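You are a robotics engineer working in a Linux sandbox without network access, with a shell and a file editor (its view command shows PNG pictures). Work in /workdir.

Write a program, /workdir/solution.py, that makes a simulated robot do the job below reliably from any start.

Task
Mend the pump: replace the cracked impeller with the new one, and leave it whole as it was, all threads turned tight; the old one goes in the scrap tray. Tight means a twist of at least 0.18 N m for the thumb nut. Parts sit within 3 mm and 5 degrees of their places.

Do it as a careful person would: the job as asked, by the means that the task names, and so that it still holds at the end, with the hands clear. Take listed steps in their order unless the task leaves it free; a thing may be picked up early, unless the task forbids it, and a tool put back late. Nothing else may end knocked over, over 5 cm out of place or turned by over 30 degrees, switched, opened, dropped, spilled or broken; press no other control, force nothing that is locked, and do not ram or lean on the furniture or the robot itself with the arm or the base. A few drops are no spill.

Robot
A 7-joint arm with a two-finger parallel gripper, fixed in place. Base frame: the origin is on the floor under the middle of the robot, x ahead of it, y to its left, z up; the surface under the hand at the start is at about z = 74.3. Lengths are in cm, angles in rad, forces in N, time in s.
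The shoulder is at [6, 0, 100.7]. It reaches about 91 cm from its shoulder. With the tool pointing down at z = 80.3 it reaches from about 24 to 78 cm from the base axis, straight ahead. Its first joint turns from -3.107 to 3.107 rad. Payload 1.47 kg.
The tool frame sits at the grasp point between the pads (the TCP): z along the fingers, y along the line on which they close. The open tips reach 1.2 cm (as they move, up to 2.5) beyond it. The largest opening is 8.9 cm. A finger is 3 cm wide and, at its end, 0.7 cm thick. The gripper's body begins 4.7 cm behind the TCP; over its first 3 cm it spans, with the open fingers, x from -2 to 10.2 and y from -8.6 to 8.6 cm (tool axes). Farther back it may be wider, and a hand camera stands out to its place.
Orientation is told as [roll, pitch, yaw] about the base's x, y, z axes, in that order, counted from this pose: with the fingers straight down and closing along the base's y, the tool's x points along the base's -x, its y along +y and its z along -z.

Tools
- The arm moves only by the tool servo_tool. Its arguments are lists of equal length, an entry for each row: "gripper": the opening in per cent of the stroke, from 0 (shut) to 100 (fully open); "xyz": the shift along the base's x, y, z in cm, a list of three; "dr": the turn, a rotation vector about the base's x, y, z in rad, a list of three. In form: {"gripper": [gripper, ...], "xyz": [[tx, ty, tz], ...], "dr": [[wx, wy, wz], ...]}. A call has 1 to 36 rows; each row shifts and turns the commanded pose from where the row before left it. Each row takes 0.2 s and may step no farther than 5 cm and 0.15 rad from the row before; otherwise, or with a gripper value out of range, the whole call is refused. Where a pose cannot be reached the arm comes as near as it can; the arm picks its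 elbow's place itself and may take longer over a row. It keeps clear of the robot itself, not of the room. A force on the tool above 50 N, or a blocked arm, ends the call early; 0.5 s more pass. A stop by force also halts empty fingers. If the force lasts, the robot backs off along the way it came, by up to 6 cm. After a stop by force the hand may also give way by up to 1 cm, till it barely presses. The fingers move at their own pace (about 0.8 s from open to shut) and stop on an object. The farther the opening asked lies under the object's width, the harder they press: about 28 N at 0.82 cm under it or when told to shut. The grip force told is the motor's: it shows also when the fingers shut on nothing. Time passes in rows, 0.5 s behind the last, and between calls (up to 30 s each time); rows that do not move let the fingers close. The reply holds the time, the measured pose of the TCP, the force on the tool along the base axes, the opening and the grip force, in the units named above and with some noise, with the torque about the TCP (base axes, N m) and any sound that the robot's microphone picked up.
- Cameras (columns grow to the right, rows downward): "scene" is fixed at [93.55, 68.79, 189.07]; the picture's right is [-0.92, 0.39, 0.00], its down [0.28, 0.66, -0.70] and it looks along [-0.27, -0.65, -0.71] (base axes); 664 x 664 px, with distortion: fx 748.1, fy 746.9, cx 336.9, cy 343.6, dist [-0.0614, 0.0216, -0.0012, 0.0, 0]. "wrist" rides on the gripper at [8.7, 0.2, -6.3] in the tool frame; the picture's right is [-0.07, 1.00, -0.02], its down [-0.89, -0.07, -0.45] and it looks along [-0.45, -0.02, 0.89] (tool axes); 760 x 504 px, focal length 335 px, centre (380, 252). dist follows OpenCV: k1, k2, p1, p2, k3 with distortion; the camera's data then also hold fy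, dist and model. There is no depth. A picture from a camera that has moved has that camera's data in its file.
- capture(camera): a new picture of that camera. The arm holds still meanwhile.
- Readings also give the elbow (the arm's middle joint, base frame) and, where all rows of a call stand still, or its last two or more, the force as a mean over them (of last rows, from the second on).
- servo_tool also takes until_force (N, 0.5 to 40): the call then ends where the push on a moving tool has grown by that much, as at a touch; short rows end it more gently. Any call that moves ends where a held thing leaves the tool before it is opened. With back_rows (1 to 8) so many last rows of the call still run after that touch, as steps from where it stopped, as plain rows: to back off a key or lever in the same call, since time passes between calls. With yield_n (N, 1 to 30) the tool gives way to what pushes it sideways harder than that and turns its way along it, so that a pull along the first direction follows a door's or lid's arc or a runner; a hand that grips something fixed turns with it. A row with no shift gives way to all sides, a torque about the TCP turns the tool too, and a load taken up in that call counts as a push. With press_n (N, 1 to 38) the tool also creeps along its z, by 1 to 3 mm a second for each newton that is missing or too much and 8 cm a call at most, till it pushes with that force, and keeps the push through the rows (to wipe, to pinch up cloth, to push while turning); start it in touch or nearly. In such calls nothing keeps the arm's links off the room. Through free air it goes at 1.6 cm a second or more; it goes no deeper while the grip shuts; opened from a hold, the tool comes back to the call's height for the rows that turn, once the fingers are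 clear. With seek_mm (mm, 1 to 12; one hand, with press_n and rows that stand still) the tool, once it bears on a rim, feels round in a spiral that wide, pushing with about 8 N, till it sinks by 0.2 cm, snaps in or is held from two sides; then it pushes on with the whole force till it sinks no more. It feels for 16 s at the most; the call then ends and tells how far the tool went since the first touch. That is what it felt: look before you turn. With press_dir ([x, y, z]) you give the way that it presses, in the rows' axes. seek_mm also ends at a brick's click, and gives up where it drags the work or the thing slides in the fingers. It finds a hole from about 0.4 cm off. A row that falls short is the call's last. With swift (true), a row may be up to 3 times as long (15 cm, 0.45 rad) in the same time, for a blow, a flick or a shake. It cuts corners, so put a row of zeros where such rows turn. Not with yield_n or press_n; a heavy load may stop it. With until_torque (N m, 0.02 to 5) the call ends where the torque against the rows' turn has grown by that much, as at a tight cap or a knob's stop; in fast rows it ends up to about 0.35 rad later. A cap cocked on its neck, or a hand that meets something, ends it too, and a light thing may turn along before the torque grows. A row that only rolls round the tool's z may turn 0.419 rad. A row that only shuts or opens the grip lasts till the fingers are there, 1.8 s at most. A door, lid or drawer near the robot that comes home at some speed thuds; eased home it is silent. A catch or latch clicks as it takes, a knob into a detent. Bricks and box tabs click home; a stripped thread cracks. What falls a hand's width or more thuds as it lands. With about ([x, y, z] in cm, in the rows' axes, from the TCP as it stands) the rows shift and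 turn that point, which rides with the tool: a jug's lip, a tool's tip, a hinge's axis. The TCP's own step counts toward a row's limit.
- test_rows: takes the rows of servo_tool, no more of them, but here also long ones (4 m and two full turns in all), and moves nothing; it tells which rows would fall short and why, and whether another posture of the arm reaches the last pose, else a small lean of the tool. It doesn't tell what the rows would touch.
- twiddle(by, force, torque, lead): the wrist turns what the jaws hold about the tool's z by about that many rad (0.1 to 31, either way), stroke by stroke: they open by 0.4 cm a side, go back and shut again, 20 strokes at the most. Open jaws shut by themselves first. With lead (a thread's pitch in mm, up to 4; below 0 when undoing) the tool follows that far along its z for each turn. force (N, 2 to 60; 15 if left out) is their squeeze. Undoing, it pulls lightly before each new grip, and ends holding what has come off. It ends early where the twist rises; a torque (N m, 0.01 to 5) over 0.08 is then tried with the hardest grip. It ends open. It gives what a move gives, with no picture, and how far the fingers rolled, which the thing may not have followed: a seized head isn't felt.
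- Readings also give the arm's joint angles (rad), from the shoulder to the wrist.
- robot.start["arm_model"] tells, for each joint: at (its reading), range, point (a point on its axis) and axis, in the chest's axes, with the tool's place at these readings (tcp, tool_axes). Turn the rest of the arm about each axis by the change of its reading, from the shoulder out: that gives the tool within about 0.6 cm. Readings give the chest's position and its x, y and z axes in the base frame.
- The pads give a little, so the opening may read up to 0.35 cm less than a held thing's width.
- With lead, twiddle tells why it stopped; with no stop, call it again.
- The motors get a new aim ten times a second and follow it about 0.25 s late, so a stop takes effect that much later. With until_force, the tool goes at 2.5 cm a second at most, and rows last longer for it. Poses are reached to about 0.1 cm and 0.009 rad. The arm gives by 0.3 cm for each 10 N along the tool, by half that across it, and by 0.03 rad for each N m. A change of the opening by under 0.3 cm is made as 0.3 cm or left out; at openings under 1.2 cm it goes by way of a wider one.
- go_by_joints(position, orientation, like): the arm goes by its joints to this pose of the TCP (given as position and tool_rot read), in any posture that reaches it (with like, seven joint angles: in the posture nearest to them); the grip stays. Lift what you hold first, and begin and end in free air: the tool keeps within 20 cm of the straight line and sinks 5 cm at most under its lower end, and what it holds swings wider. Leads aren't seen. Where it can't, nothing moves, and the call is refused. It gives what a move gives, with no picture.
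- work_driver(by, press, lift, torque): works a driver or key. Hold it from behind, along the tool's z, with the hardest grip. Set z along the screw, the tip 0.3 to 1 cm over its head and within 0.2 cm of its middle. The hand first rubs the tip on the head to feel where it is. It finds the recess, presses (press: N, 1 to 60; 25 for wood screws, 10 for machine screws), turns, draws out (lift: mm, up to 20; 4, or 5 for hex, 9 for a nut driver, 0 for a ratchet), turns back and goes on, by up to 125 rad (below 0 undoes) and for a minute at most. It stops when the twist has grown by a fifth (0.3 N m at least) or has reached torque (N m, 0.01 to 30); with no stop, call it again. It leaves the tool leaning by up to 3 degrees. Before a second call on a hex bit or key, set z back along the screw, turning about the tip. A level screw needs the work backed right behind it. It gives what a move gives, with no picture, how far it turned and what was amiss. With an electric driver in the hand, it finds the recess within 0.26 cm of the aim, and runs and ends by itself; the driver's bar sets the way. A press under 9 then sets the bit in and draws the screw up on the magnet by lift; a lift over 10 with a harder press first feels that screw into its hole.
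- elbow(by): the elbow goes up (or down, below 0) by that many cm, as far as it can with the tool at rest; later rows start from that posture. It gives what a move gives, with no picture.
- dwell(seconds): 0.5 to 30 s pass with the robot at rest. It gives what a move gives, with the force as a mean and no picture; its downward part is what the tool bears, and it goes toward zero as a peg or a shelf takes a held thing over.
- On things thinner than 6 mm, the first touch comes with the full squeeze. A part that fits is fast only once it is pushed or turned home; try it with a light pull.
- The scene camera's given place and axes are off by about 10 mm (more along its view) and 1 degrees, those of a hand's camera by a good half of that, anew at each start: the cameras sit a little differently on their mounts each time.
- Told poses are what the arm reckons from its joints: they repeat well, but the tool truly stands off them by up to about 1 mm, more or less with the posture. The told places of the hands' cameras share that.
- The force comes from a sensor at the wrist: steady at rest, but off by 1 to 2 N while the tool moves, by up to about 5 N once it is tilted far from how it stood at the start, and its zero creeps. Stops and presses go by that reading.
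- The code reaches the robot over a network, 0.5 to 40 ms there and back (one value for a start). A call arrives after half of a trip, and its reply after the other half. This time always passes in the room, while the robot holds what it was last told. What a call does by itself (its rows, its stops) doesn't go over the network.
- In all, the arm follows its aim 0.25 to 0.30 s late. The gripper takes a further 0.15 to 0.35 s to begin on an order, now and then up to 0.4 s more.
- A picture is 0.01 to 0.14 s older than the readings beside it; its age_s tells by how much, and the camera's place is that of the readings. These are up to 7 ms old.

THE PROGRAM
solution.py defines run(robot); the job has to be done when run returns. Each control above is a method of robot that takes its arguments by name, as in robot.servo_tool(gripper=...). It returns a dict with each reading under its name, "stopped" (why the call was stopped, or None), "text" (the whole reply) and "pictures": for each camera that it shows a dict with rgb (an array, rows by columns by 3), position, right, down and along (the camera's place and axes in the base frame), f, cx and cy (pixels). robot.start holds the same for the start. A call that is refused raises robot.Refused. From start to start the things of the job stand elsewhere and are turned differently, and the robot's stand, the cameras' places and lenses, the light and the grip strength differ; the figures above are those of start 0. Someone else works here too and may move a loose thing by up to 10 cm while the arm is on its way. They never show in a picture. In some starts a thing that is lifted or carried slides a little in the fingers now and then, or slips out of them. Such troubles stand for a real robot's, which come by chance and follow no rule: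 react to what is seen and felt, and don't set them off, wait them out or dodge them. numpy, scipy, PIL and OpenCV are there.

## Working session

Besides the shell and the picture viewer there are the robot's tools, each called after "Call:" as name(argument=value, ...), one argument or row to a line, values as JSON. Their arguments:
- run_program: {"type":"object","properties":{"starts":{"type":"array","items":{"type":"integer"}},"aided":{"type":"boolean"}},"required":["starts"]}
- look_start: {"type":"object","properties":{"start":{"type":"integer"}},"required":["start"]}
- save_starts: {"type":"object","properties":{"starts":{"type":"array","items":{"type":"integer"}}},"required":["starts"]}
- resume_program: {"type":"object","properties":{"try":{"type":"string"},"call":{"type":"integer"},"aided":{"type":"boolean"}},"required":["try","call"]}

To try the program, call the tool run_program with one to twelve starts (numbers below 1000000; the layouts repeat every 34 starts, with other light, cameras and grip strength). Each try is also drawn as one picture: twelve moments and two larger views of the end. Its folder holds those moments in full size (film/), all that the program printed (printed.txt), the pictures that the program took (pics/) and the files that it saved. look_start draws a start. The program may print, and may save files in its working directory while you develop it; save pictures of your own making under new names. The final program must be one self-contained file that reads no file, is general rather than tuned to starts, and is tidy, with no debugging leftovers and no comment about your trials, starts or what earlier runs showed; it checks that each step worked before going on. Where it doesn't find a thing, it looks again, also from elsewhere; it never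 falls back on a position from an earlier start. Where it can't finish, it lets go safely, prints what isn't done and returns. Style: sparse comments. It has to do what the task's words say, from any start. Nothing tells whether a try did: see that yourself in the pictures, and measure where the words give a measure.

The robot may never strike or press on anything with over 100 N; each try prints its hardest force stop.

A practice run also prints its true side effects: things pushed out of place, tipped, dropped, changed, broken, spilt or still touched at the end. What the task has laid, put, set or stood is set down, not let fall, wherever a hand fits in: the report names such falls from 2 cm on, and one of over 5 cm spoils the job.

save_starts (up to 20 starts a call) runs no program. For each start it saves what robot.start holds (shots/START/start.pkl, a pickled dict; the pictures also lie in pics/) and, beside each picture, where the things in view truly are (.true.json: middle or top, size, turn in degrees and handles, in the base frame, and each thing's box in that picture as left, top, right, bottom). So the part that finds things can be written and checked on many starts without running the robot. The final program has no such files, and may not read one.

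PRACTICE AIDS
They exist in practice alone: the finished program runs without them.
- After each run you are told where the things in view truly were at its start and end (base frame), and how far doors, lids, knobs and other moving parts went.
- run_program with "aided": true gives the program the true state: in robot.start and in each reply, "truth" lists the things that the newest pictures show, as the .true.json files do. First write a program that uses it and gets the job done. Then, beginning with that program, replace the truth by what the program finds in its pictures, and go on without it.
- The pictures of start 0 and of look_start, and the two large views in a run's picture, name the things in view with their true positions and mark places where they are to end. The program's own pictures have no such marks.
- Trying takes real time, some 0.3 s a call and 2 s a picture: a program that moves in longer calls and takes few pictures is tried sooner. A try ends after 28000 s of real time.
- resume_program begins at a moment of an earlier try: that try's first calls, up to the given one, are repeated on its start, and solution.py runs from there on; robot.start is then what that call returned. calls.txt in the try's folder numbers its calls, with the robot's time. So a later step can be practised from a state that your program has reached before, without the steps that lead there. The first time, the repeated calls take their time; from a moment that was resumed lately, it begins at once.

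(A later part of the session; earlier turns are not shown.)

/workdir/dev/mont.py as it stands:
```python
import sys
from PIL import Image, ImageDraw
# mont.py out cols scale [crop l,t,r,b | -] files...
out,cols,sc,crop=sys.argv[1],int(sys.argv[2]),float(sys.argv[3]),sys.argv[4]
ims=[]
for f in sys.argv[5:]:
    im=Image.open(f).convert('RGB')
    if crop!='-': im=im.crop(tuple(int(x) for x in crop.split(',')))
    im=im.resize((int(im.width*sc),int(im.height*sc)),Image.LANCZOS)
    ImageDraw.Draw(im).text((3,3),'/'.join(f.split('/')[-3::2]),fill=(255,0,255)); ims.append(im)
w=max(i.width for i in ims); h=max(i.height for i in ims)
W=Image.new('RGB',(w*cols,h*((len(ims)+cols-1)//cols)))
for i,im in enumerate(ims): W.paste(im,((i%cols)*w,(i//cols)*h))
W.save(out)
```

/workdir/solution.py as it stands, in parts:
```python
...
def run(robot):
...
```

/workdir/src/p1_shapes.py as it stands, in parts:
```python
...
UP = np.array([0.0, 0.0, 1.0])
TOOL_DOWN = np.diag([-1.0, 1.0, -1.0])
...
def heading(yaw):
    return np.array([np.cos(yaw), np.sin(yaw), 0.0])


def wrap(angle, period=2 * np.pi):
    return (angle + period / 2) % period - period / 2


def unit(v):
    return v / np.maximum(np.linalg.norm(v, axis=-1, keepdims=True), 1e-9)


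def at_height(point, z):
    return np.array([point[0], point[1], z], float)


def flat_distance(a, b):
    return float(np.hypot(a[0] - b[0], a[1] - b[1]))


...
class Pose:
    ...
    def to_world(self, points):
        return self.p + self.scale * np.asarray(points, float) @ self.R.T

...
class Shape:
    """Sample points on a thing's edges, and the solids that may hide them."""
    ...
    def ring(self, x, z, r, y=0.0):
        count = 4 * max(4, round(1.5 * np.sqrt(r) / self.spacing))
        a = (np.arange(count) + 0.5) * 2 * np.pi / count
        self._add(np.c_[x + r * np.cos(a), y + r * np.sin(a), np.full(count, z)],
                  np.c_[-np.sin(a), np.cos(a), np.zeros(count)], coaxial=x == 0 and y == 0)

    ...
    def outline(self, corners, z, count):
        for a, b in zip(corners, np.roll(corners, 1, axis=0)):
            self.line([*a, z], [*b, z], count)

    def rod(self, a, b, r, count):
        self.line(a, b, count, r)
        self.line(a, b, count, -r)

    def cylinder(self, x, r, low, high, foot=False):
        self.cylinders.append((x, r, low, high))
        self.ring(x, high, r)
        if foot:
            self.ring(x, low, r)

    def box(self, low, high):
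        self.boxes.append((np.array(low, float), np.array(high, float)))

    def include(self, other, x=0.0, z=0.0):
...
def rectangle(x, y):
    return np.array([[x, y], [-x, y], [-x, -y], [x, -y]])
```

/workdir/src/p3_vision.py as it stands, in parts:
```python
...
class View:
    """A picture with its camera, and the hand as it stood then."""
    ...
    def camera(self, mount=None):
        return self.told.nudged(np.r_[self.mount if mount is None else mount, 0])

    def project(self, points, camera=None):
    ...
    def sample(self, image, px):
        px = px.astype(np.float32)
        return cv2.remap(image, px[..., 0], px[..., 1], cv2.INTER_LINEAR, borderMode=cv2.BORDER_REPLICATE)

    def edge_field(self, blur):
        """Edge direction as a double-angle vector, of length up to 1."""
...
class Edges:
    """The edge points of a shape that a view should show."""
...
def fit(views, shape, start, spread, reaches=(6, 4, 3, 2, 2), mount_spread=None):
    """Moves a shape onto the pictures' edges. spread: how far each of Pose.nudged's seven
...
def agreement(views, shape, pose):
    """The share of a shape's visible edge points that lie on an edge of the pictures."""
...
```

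View /workdir/v/b.png

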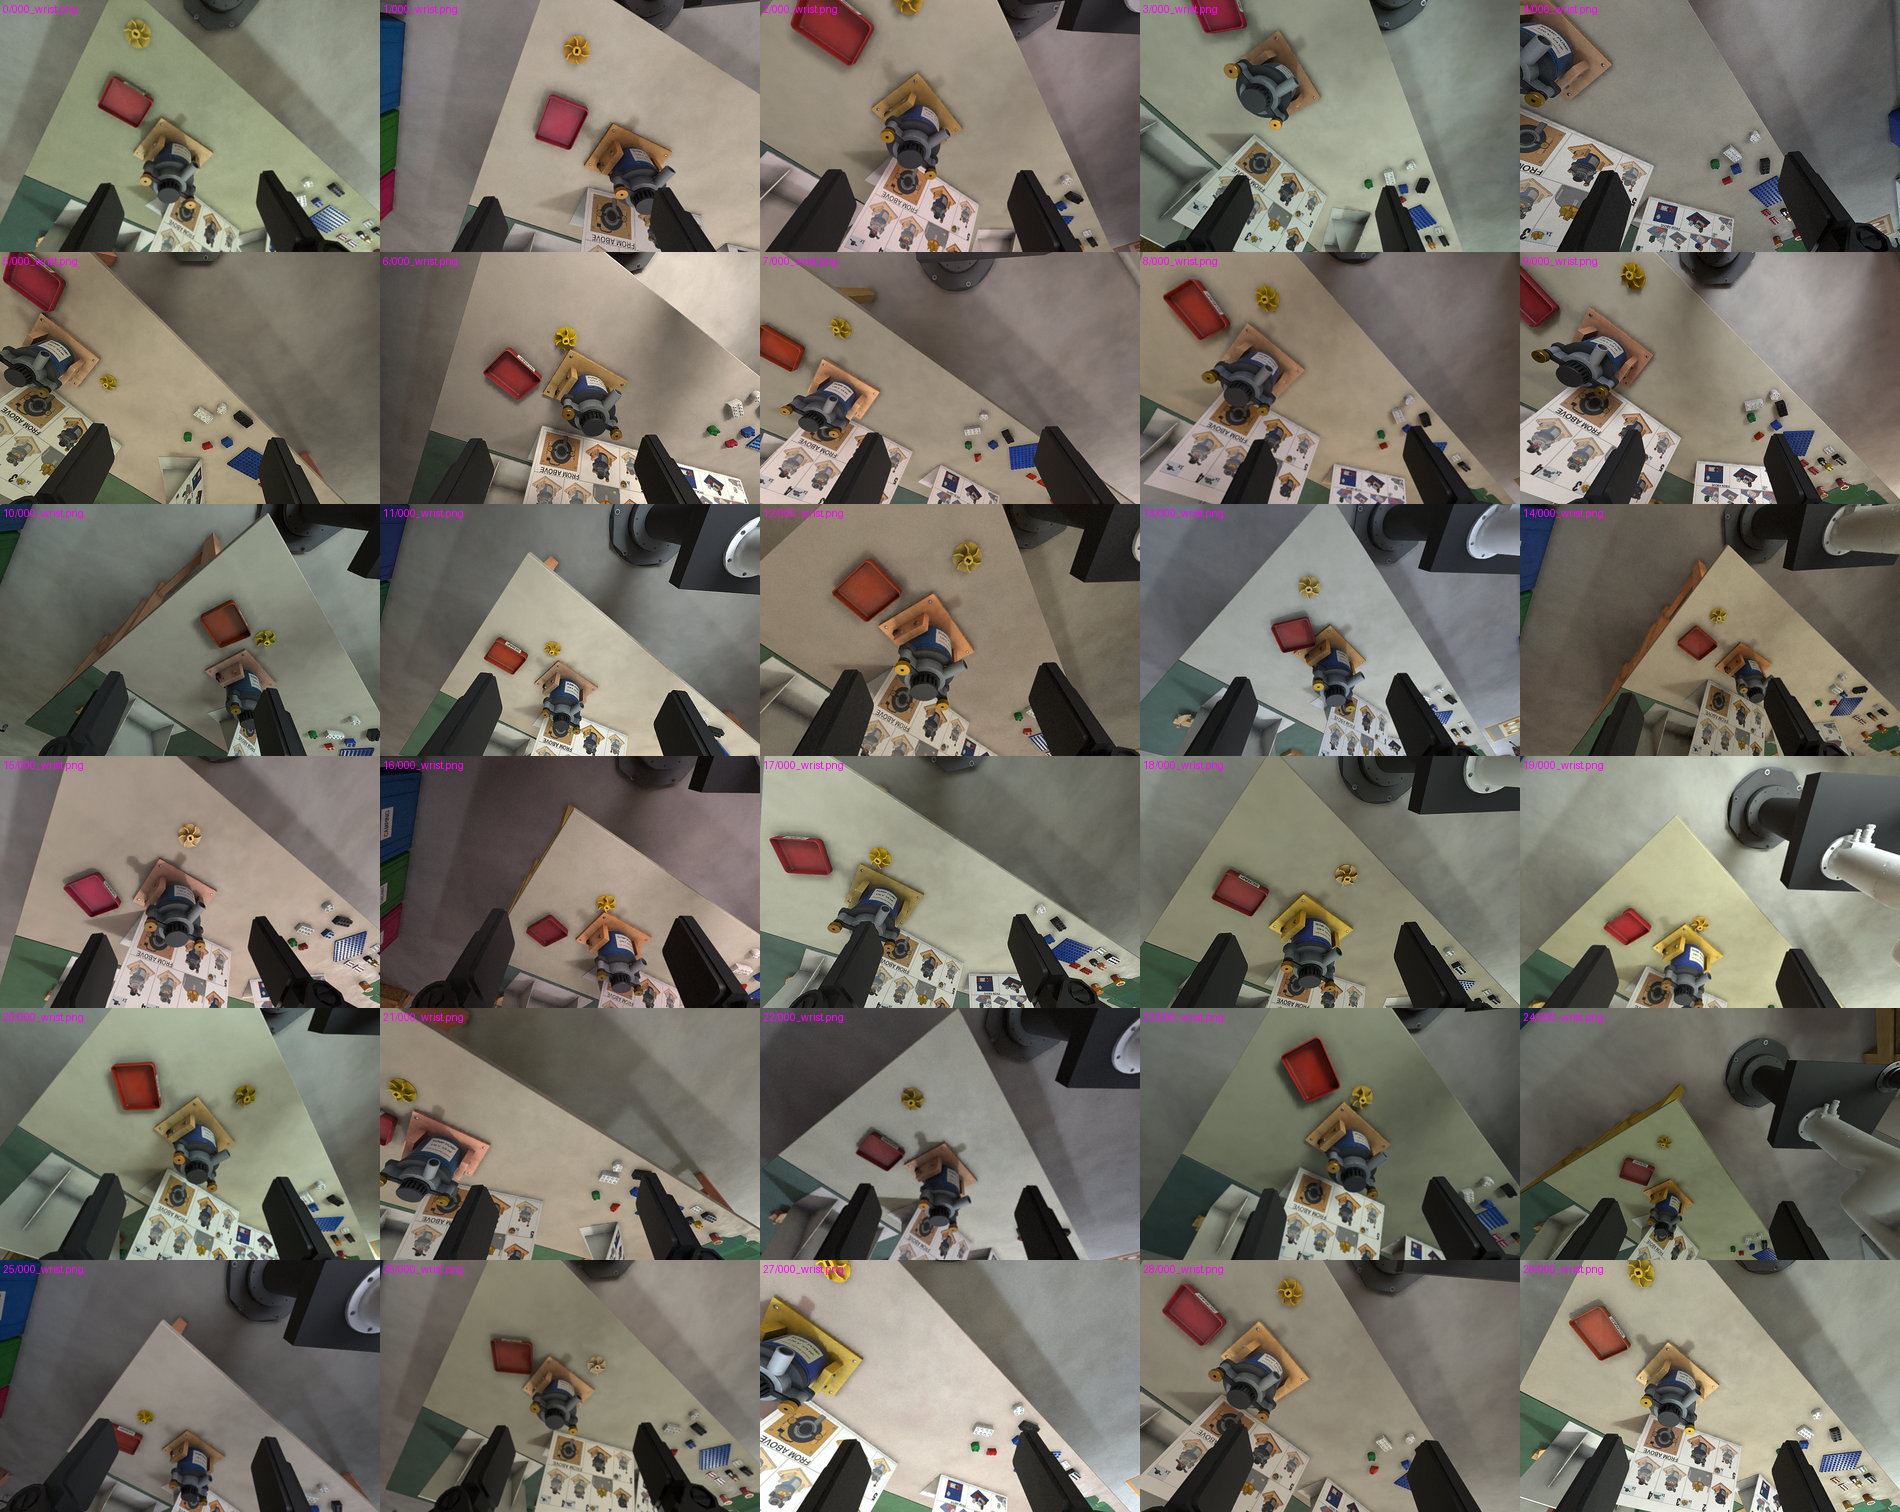

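```bash
cd /workdir && cat > src/p2_parts.py <<'E'
# ---------------------------------------------------------------- the pump's parts
# Nominal sizes; the pump's true scale is measured. A part's frame is at the middle of its
# foot, with x along the line of the studs (the impeller's: along its bore).

STUD, STUD_TOP = 6.4, 15.8
PLATE, IMPELLER_SEAT = 12.23, 12.45
BODY, EAR = 2.29, 0.49
BOARD = (10.0, 8.0, 1.12)
SPOUT = (-1.21, -8.46)


def nut_shape():
    shape = Shape(0.2)
    shape.cylinder(0, 1.28, 0, 1.64, foot=True)
    shape.ring(0, 1.64, 0.27)
    return shape


def strainer_shape():
    shape = Shape()
    shape.cylinder(0, 2.5, 0, 2.715)
    shape.cylinder(0, 3.01, 0, 0.22)
    shape.box([-6, -0.59, 0], [6, 0.59, EAR + 0.1])
    for side in (-1, 1):
        shape.cylinder(side * STUD, 1.087, 0, EAR)
        shape.ring(side * STUD, EAR, 0.333)
        for y in (-0.593, 0.593):
            shape.line([side * 3.0, y, EAR], [side * 5.4, y, EAR], 7)
    return shape


def housing_shape():
    shape = Shape()
    shape.cylinder(0, 4.007, 0, BODY, foot=True)
    shape.cylinder(0, 1.893, 0, 3.706)
    shape.ring(0, 3.706, 1.463)
    for side in (-1, 1):
        shape.cylinder(side * STUD, 1.004, 0, BODY, foot=True)
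        shape.ring(side * STUD, BODY, 0.33)
        shape.box([side * 4.8 - 1, -0.61, 0], [side * 4.8 + 1, 0.61, BODY + 0.1])
        for y in (-0.608, 0.608):
            shape.line([side * 4.0, y, BODY], [side * 5.6, y, BODY], 5)
    x, end = SPOUT
    shape.rod([x, -4.2, 1.19], [x, end, 1.19], 1.145, 12)
    shape.box([x - 0.8, end, 0.5], [x + 0.8, -3.6, 1.9])
    return shape


def bore_shape():
    shape = Shape()
    shape.outline(rectangle(0.461, 0.312), 2.476, 5)
    return shape


def impeller_shape():
    shape = bore_shape()
    shape.cylinder(0, 2.921, 0, 0.229)
    shape.cylinder(0, 0.915, 0, 2.476)
    for k in range(6):
        vane = [r * heading(k * np.pi / 3 + a) + 1.444 * UP for r, a in ((1, -0.03), (2, 0.09), (2.85, 0.334))]
        for a, b in zip(vane, vane[1:]):
            side = 0.136 * np.cross(UP, unit(b - a))
            shape.line(a + side, b + side, 3)
            shape.line(a - side, b - side, 3)
    return shape


def tray_shape():
    shape = Shape()
    for x, y in ((6.0, 5.0), (5.7, 4.7)):
        for side in (-1, 1):
            shape.line([1 - x, side * y, 2.5], [x - 1, side * y, 2.5], 14)
            shape.line([side * x, 1 - y, 2.5], [side * x, y - 1, 2.5], 12)
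    return shape


def motor_shape():
    shape = Shape()
    shape.cylinder(0, 5.99, 11.06, PLATE, foot=True)
    shape.cylinders.append((0, 5.3, 0, 11.5))
    shape.outline(rectangle(*BOARD[:2]), BOARD[2], 20)
    for side in (-1, 1):
        shape.box([side * 6.39 - 1.39, -1.42, 11.3], [side * 6.39 + 1.39, 1.42, PLATE + 0.1])
        shape.line([side * 7.78, -0.9, PLATE], [side * 7.78, 0.9, PLATE], 4)
        for y in (-1.42, 1.42):
            shape.line([side * 6.0, y, PLATE], [side * 7.4, y, PLATE], 4)
    return shape


class Part:
    """width: where the fingers take it; tips: the fingertips' height over its foot there;
    period: the turn after which it looks the same; span: how far it reaches from its axis."""

    def __init__(self, name, shape, height, width, tips, period, span, seat=(0, 0)):
        self.name, self.shape, self.height, self.width, self.tips = name, shape, height, width, tips
        self.period, self.span = period, span
        self.seat = Pose([seat[0], 0, seat[1]])
        self.pose = None


def pump_shape(parts):
    shape = motor_shape()
    for part in parts:
        shape.include(part.shape, part.seat.p[0], part.seat.p[2])
    return shape

E
cat >> src/p3_vision.py <<'E'
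def edge_scores(view, shape, pose, shifts, coaxial_only=False):
    """How well the shape lies on edges, for each shift of it from this pose."""
    edges = Edges(view, shape, pose)
    rows = shape.rows[:, 7] > 0 if coaxial_only else np.ones(len(shape.rows), bool)
    use = rows[edges.keep]
    if use.sum() < 4:
        return np.zeros(len(shifts))
    nx, ny = edges.normal[use].T
    field = view.sample(view.edge_field(1.5), view.project(pose.to_world(edges.points[use]) + shifts[:, None]))
    marks = field[..., 0] * (nx * nx - ny * ny) + field[..., 1] * 2 * nx * ny
    return marks.sum(1) / max(use.sum(), 0.5 * rows.sum())


def square_grid(count, step):
    line = (np.arange(count) - (count - 1) / 2) * step
    return np.array([[x, y, 0.0] for x in line for y in line])


def search(view, part, near, radius, scales, keep=6):
    """Likely upright poses of a part within radius of near and at its height, best first."""
    eye, round_part = view.camera().p, part.shape.rows[:, 7].any()
    top = near[2] + part.height * scales[len(scales) // 2]
    coarse = [0.0] if round_part else np.arange(0, part.period, 0.13)
    tile, peaks = min(2 * radius, 0.22 * (eye[2] - top)), []
    for shift in square_grid(int(np.ceil(2 * radius / tile)), tile):
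        centre = near + shift
        px = view.project(at_height(centre, top))
        if np.linalg.norm(shift) > radius + tile / 2 or (np.abs(px - view.size / 2) > view.size / 2 + 30).any():
            continue
        step = 2.2 * np.linalg.norm(at_height(centre, top) - eye) / view.focal[0]
        shifts = square_grid(int(np.ceil(tile / step)), step)
        for scale in scales:
            for yaw in coarse:
                scores = edge_scores(view, part.shape, Pose(centre, yaw, scale), shifts, round_part)
                peaks.append((scores.max(), centre + shifts[scores.argmax()], scale, step))
    found = []
    for _, centre, scale, step in sorted(peaks, key=lambda peak: -peak[0]):
        if len(found) == keep:
            break
        if any(flat_distance(centre, other.p) < 3 * step for _, other in found):
            continue
        shifts = square_grid(5, 0.6 * step)
        yaws = np.arange(0, part.period, np.clip(1.2 * step / part.span, 0.05, 0.15)) if part.period else [0.0]
        table = np.array([edge_scores(view, part.shape, Pose(centre, yaw, scale), shifts) for yaw in yaws])
        i, j = np.unravel_index(table.argmax(), table.shape)
        found.append((table[i, j], Pose(centre + shifts[j], yaws[i], scale)))
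    return [pose for _, pose in sorted(found, key=lambda entry: -entry[0])]


E
cat > dev/lib.py <<'E'
for f in ('src/p1_shapes.py','src/p2_parts.py','src/p3_vision.py','dev/tools.py'): exec(open(f).read())
import time
def truth(s):
    T={}
    for c in ('scene','wrist'):
        for t in json.load(open(f'shots/{s}/pics/000_{c}.true.json')):
            if 'centre' in t: T.setdefault(t['name'],t)
    return T
def startviews(s):
    d=pickle.load(open(f'shots/{s}/start.pkl','rb'))
    tool=Pose(d['position'],Rotation.from_euler('xyz',d['tool_rot']).as_matrix()@TOOL_DOWN)
    return View(d['pictures']['wrist'],tool,d['finger_gap']),View(d['pictures']['scene']),d
nuts=[Part('nut',nut_shape(),1.64,2.56,0.3,0,1.3,(k*STUD,PLATE+BODY+EAR)) for k in (-1,1)]
strainer=Part('strainer',strainer_shape(),2.715,5.2,1.1,np.pi,7.5,(0,PLATE+BODY))
housing=Part('housing',housing_shape(),3.706,3.8,2.55,2*np.pi,8.6,(0,PLATE))
imp=Part('impeller',impeller_shape(),2.476,1.83,1.72,np.pi,2.92,(0,IMPELLER_SEAT))
tray=Part('tray',tray_shape(),2.5,0,0,np.pi,7.0)
pump=Part('pump',pump_shape(nuts+[strainer,housing]),15,0,0,2*np.pi,9)
E
cat > dev/t1.py <<'E'
exec(open('dev/lib.py').read())
for s in range(int(sys.argv[1]),34,2):
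    T=truth(s); w,sc,d=startviews(s); tp=T['pump strainer']; out=[]
    for v in (w,sc):
        t=time.time()
        c=search(v,pump,np.array([0,0,74.3]),85,(0.93,0.975,1.02,1.07))
        r=[]
        for p in c:
            q=fit([v],pump.shape,p,[1,1,1.5,0.01,0.01,0.1,0.04]); r.append((agreement([v],pump.shape,q),q))
        r.sort(key=lambda e:-e[0]); a,q=r[0]
        wrong=[x[0] for x in r if flat_distance(x[1].p,tp['centre'])>5]
        out.append('%.2f (wrong %.2f) d=%.1f dyaw=%.0f ds=%.3f dz=%.1f %.1fs'%(a,max(wrong+[0]),flat_distance(q.p,tp['centre']),np.degrees(wrap(q.yaw-np.radians(tp['yaw']))),q.scale-tp['size'][0]/15.06,q.p[2]-T['new impeller']['foot_top_z'][0],time.time()-t))
    print(s,' | '.join(out),flush=True)
E
export OMP_NUM_THREADS=1 OPENBLAS_NUM_THREADS=1; python dev/t1.py 0 > /tmp/a0 & python dev/t1.py 1 > /tmp/a1; wait; sort -n /tmp/a0 /tmp/a1
```

```text
Traceback (most recent call last):
  File "/workdir/dev/t1.py", line 3, in <module>
    T=truth(s); w,sc,d=startviews(s); tp=T['pump strainer']; out=[]
                                         ~^^^^^^^^^^^^^^^^^
KeyError: 'pump strainer'
Traceback (most recent call last):
  File "/workdir/dev/t1.py", line 3, in <module>
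    T=truth(s); w,sc,d=startviews(s); tp=T['pump strainer']; out=[]
                                         ~^^^^^^^^^^^^^^^^^
KeyError: 'pump strainer'
```

```bash
cd /workdir && head -c 400 shots/0/pics/000_scene.true.json; sed -i "s/for t in json.load(open(f'shots\/{s}\/pics\/000_{c}.true.json')):/for t in json.load(open(f'shots\/{s}\/pics\/000_{c}.true.json'))['things']:/" dev/lib.py
export OMP_NUM_THREADS=1 OPENBLAS_NUM_THREADS=1; python dev/t1.py 0 > /tmp/a0 & python dev/t1.py 1 > /tmp/a1; wait; sort -n /tmp/a0 /tmp/a1
```

```text
{"time_s": 0.0, "things": [{"name": "new impeller", "centre": [24.9, -33.9, 75.6], "size": [6.1, 6.1, 2.7], "yaw": 53.0, "tilt": 0, "foot_top_z": [74.3, 77.0], "box": [420, 303, 448, 327]}, {"name": "pump housing", "centre": [58.3, -28.2, 89.0], "size": [15.6, 13.1, 3.9], "yaw": -133.0, "tilt": 0, "foot_top_z": [87.1, 91.0], "box": [268, 302, 334, 359]}, {"name": "pump strainer", "centre": [60.0, 0 0.37 (wrong 0.37) d=5.4 dyaw=-138 ds=-0.121 dz=-0.1 7.3s | 0.39 (wrong 0.39) d=25.6 dyaw=30 ds=-0.127 dz=0.1 6.1s
1 0.35 (wrong 0.35) d=8.8 dyaw=-41 ds=0.024 dz=0.5 7.4s | 0.41 (wrong 0.41) d=14.1 dyaw=-47 ds=-0.041 dz=0.7 6.7s
2 0.80 (wrong 0.36) d=0.5 dyaw=-0 ds=0.005 dz=-0.3 7.5s | 0.43 (wrong 0.43) d=17.6 dyaw=-125 ds=-0.030 dz=-0.3 6.5s
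3 0.81 (wrong 0.32) d=0.0 dyaw=-0 ds=-0.027 dz=0.9 6.4s | 0.85 (wrong 0.39) d=0.5 dyaw=0 ds=-0.015 dz=1.2 6.9s
4 0.36 (wrong 0.36) d=21.9 dyaw=-55 ds=-0.012 dz=-0.9 6.6s | 0.83 (wrong 0.41) d=0.5 dyaw=-0 ds=0.021 dz=-0.7 6.6s
5 0.83 (wrong 0.40) d=0.8 dyaw=-1 ds=-0.016 dz=0.3 6.4s | 0.38 (wrong 0.38) d=14.6 dyaw=39 ds=-0.028 dz=0.2 6.0s
6 0.81 (wrong 0.42) d=0.5 dyaw=0 ds=0.027 dz=-0.8 7.0s | 0.76 (wrong 0.43) d=1.0 dyaw=0 ds=0.029 dz=-0.9 5.5s
7 0.84 (wrong 0.35) d=0.6 dyaw=0 ds=-0.010 dz=1.1 6.5s | 0.37 (wrong 0.37) d=10.1 dyaw=151 ds=-0.055 dz=0.9 5.8s
8 0.80 (wrong 0.34) d=1.3 dyaw=-0 ds=-0.002 dz=0.6 6.2s | 0.83 (wrong 0.37) d=1.3 dyaw=-0 ds=-0.024 dz=0.5 6.1s
9 0.80 (wrong 0.38) d=0.4 dyaw=0 ds=-0.010 dz=-0.1 6.6s | 0.39 (wrong 0.36) d=2.9 dyaw=146 ds=-0.051 dz=-0.1 5.9s
10 0.37 (wrong 0.37) d=11.3 dyaw=-38 ds=-0.052 dz=-0.1 7.3s | 0.76 (wrong 0.76) d=5.1 dyaw=-1 ds=-0.016 dz=-0.0 6.6s
11 0.47 (wrong 0.47) d=8.0 dyaw=140 ds=-0.010 dz=0.8 7.2s | 0.40 (wrong 0.40) d=24.9 dyaw=123 ds=0.032 dz=0.7 6.2s
12 0.80 (wrong 0.33) d=0.9 dyaw=-0 ds=-0.026 dz=1.3 8.0s | 0.81 (wrong 0.41) d=2.0 dyaw=0 ds=-0.035 dz=1.3 5.8s
13 0.81 (wrong 0.27) d=0.2 dyaw=1 ds=0.023 dz=-0.6 7.7s | 0.42 (wrong 0.42) d=25.1 dyaw=-136 ds=-0.106 dz=-0.6 5.8s
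14 0.82 (wrong 0.37) d=0.6 dyaw=-0 ds=-0.001 dz=-0.1 6.7s | 0.39 (wrong 0.39) d=12.6 dyaw=31 ds=-0.058 dz=0.0 6.2s
15 0.83 (wrong 0.33) d=0.7 dyaw=0 ds=-0.038 dz=1.0 6.6s | 0.79 (wrong 0.42) d=2.1 dyaw=0 ds=0.005 dz=0.5 6.4s
16 0.46 (wrong 0.42) d=2.9 dyaw=175 ds=-0.102 dz=-0.0 7.3s | 0.40 (wrong 0.40) d=5.4 dyaw=113 ds=-0.110 dz=-0.0 4.8s
17 0.44 (wrong 0.44) d=6.5 dyaw=-151 ds=-0.133 dz=-0.2 6.9s | 0.80 (wrong 0.38) d=0.9 dyaw=-0 ds=0.005 dz=-0.0 6.1s
18 0.43 (wrong 0.43) d=8.4 dyaw=136 ds=-0.036 dz=0.7 7.7s | 0.38 (wrong 0.38) d=22.4 dyaw=-130 ds=-0.085 dz=0.9 5.0s
19 0.47 (wrong 0.41) d=3.7 dyaw=175 ds=-0.094 dz=1.3 7.1s | 0.38 (wrong 0.38) d=13.5 dyaw=-127 ds=0.006 dz=1.3 5.3s
20 0.75 (wrong 0.32) d=0.4 dyaw=0 ds=0.005 dz=-0.2 6.7s | 0.80 (wrong 0.39) d=3.2 dyaw=-1 ds=-0.001 dz=-0.2 5.8s
21 0.79 (wrong 0.34) d=0.7 dyaw=0 ds=-0.010 dz=-0.1 6.4s | 0.86 (wrong 0.44) d=1.5 dyaw=1 ds=0.002 dz=-0.0 5.5s
22 0.71 (wrong 0.37) d=1.9 dyaw=0 ds=0.015 dz=-0.0 7.2s | 0.50 (wrong 0.40) d=2.8 dyaw=-2 ds=-0.095 dz=-0.0 5.2s
23 0.71 (wrong 0.35) d=0.5 dyaw=-0 ds=0.006 dz=0.0 6.3s | 0.41 (wrong 0.41) d=15.2 dyaw=-124 ds=-0.099 dz=0.0 5.2s
24 0.47 (wrong 0.47) d=13.6 dyaw=-57 ds=0.170 dz=1.2 7.8s | 0.77 (wrong 0.29) d=1.1 dyaw=-0 ds=-0.009 dz=1.2 6.0s
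25 0.34 (wrong 0.34) d=11.7 dyaw=137 ds=0.004 dz=1.1 7.8s | 0.75 (wrong 0.35) d=0.2 dyaw=1 ds=0.005 dz=1.1 6.0s
26 0.79 (wrong 0.28) d=0.7 dyaw=0 ds=-0.012 dz=-0.1 6.4s | 0.84 (wrong 0.43) d=1.4 dyaw=1 ds=0.014 dz=-0.1 6.5s
27 0.70 (wrong 0.33) d=0.3 dyaw=0 ds=0.017 dz=0.4 6.8s | 0.77 (wrong 0.28) d=1.0 dyaw=-0 ds=0.004 dz=0.5 6.2s
28 0.85 (wrong 0.33) d=1.2 dyaw=0 ds=0.001 dz=0.1 6.8s | 0.70 (wrong 0.40) d=0.9 dyaw=-0 ds=0.022 dz=0.0 6.4s
29 0.46 (wrong 0.38) d=4.6 dyaw=-126 ds=-0.040 dz=0.1 6.5s | 0.87 (wrong 0.44) d=1.3 dyaw=-0 ds=-0.000 dz=0.4 6.3s
30 0.46 (wrong 0.46) d=15.5 dyaw=-57 ds=0.096 dz=1.4 7.7s | 0.44 (wrong 0.44) d=14.6 dyaw=-141 ds=-0.007 dz=1.3 5.7s
31 0.77 (wrong 0.35) d=0.6 dyaw=0 ds=0.013 dz=0.2 6.9s | 0.76 (wrong 0.34) d=3.0 dyaw=1 ds=0.008 dz=0.3 6.6s
32 0.83 (wrong 0.39) d=0.8 dyaw=-0 ds=0.016 dz=-0.8 6.1s | 0.42 (wrong 0.42) d=22.3 dyaw=50 ds=-0.064 dz=-0.6 5.4s
33 0.35 (wrong 0.35) d=6.9 dyaw=-124 ds=-0.069 dz=0.4 6.3s | 0.85 (wrong 0.41) d=0.7 dyaw=-0 ds=0.016 dz=0.2 6.3s
```

```bash
cd /workdir && python dev/mont.py v/b.png 4 0.7 - $(for s in 0 1 11 16 18 30; do echo shots/$s/pics/000_wrist.png shots/$s/pics/000_scene.png; done)
cat > dev/t2.py <<'E'
exec(open('dev/lib.py').read())
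import cProfile,pstats
w,sc,d=startviews(0)
cProfile.run("search(w,pump,np.array([0,0,74.3]),85,(0.93,0.975,1.02,1.07))",'/tmp/prof')
pstats.Stats('/tmp/prof').sort_stats('cumtime').print_stats(14)
print(len(pump.shape.rows),pump.shape.rows[:,7].sum())
E
python dev/t2.py
```

```text
Mon Jan  4 05:50:14 2027    /tmp/prof

         1053258 function calls in 6.493 seconds

   Ordered by: cumulative time
   List reduced from 131 to 14 due to restriction <14>

   ncalls  tottime  percall  cumtime  percall filename:lineno(function)
        1    0.000    0.000    6.492    6.492 {built-in method builtins.exec}
        1    0.000    0.000    6.492    6.492 <string>:1(<module>)
        1    0.010    0.010    6.492    6.492 <string>:151(search)
     1224    0.468    0.000    6.431    0.005 <string>:133(edge_scores)
     1224    0.033    0.000    4.653    0.004 <string>:71(__init__)
     2448    0.907    0.000    4.160    0.002 <string>:127(hides)
    29376    1.687    0.000    1.687    0.000 {method 'sort' of 'numpy.ndarray' objects}
    88546    1.419    0.000    1.419    0.000 {method 'reduce' of 'numpy.ufunc' objects}
     1224    0.018    0.000    1.398    0.001 <string>:44(shows)
     5560    0.785    0.000    1.241    0.000 <string>:32(project)
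    15156    0.005    0.000    0.428    0.000 {method 'max' of 'numpy.ndarray' objects}
    14688    0.005    0.000    0.427    0.000 {method 'min' of 'numpy.ndarray' objects}


896 352.0
```

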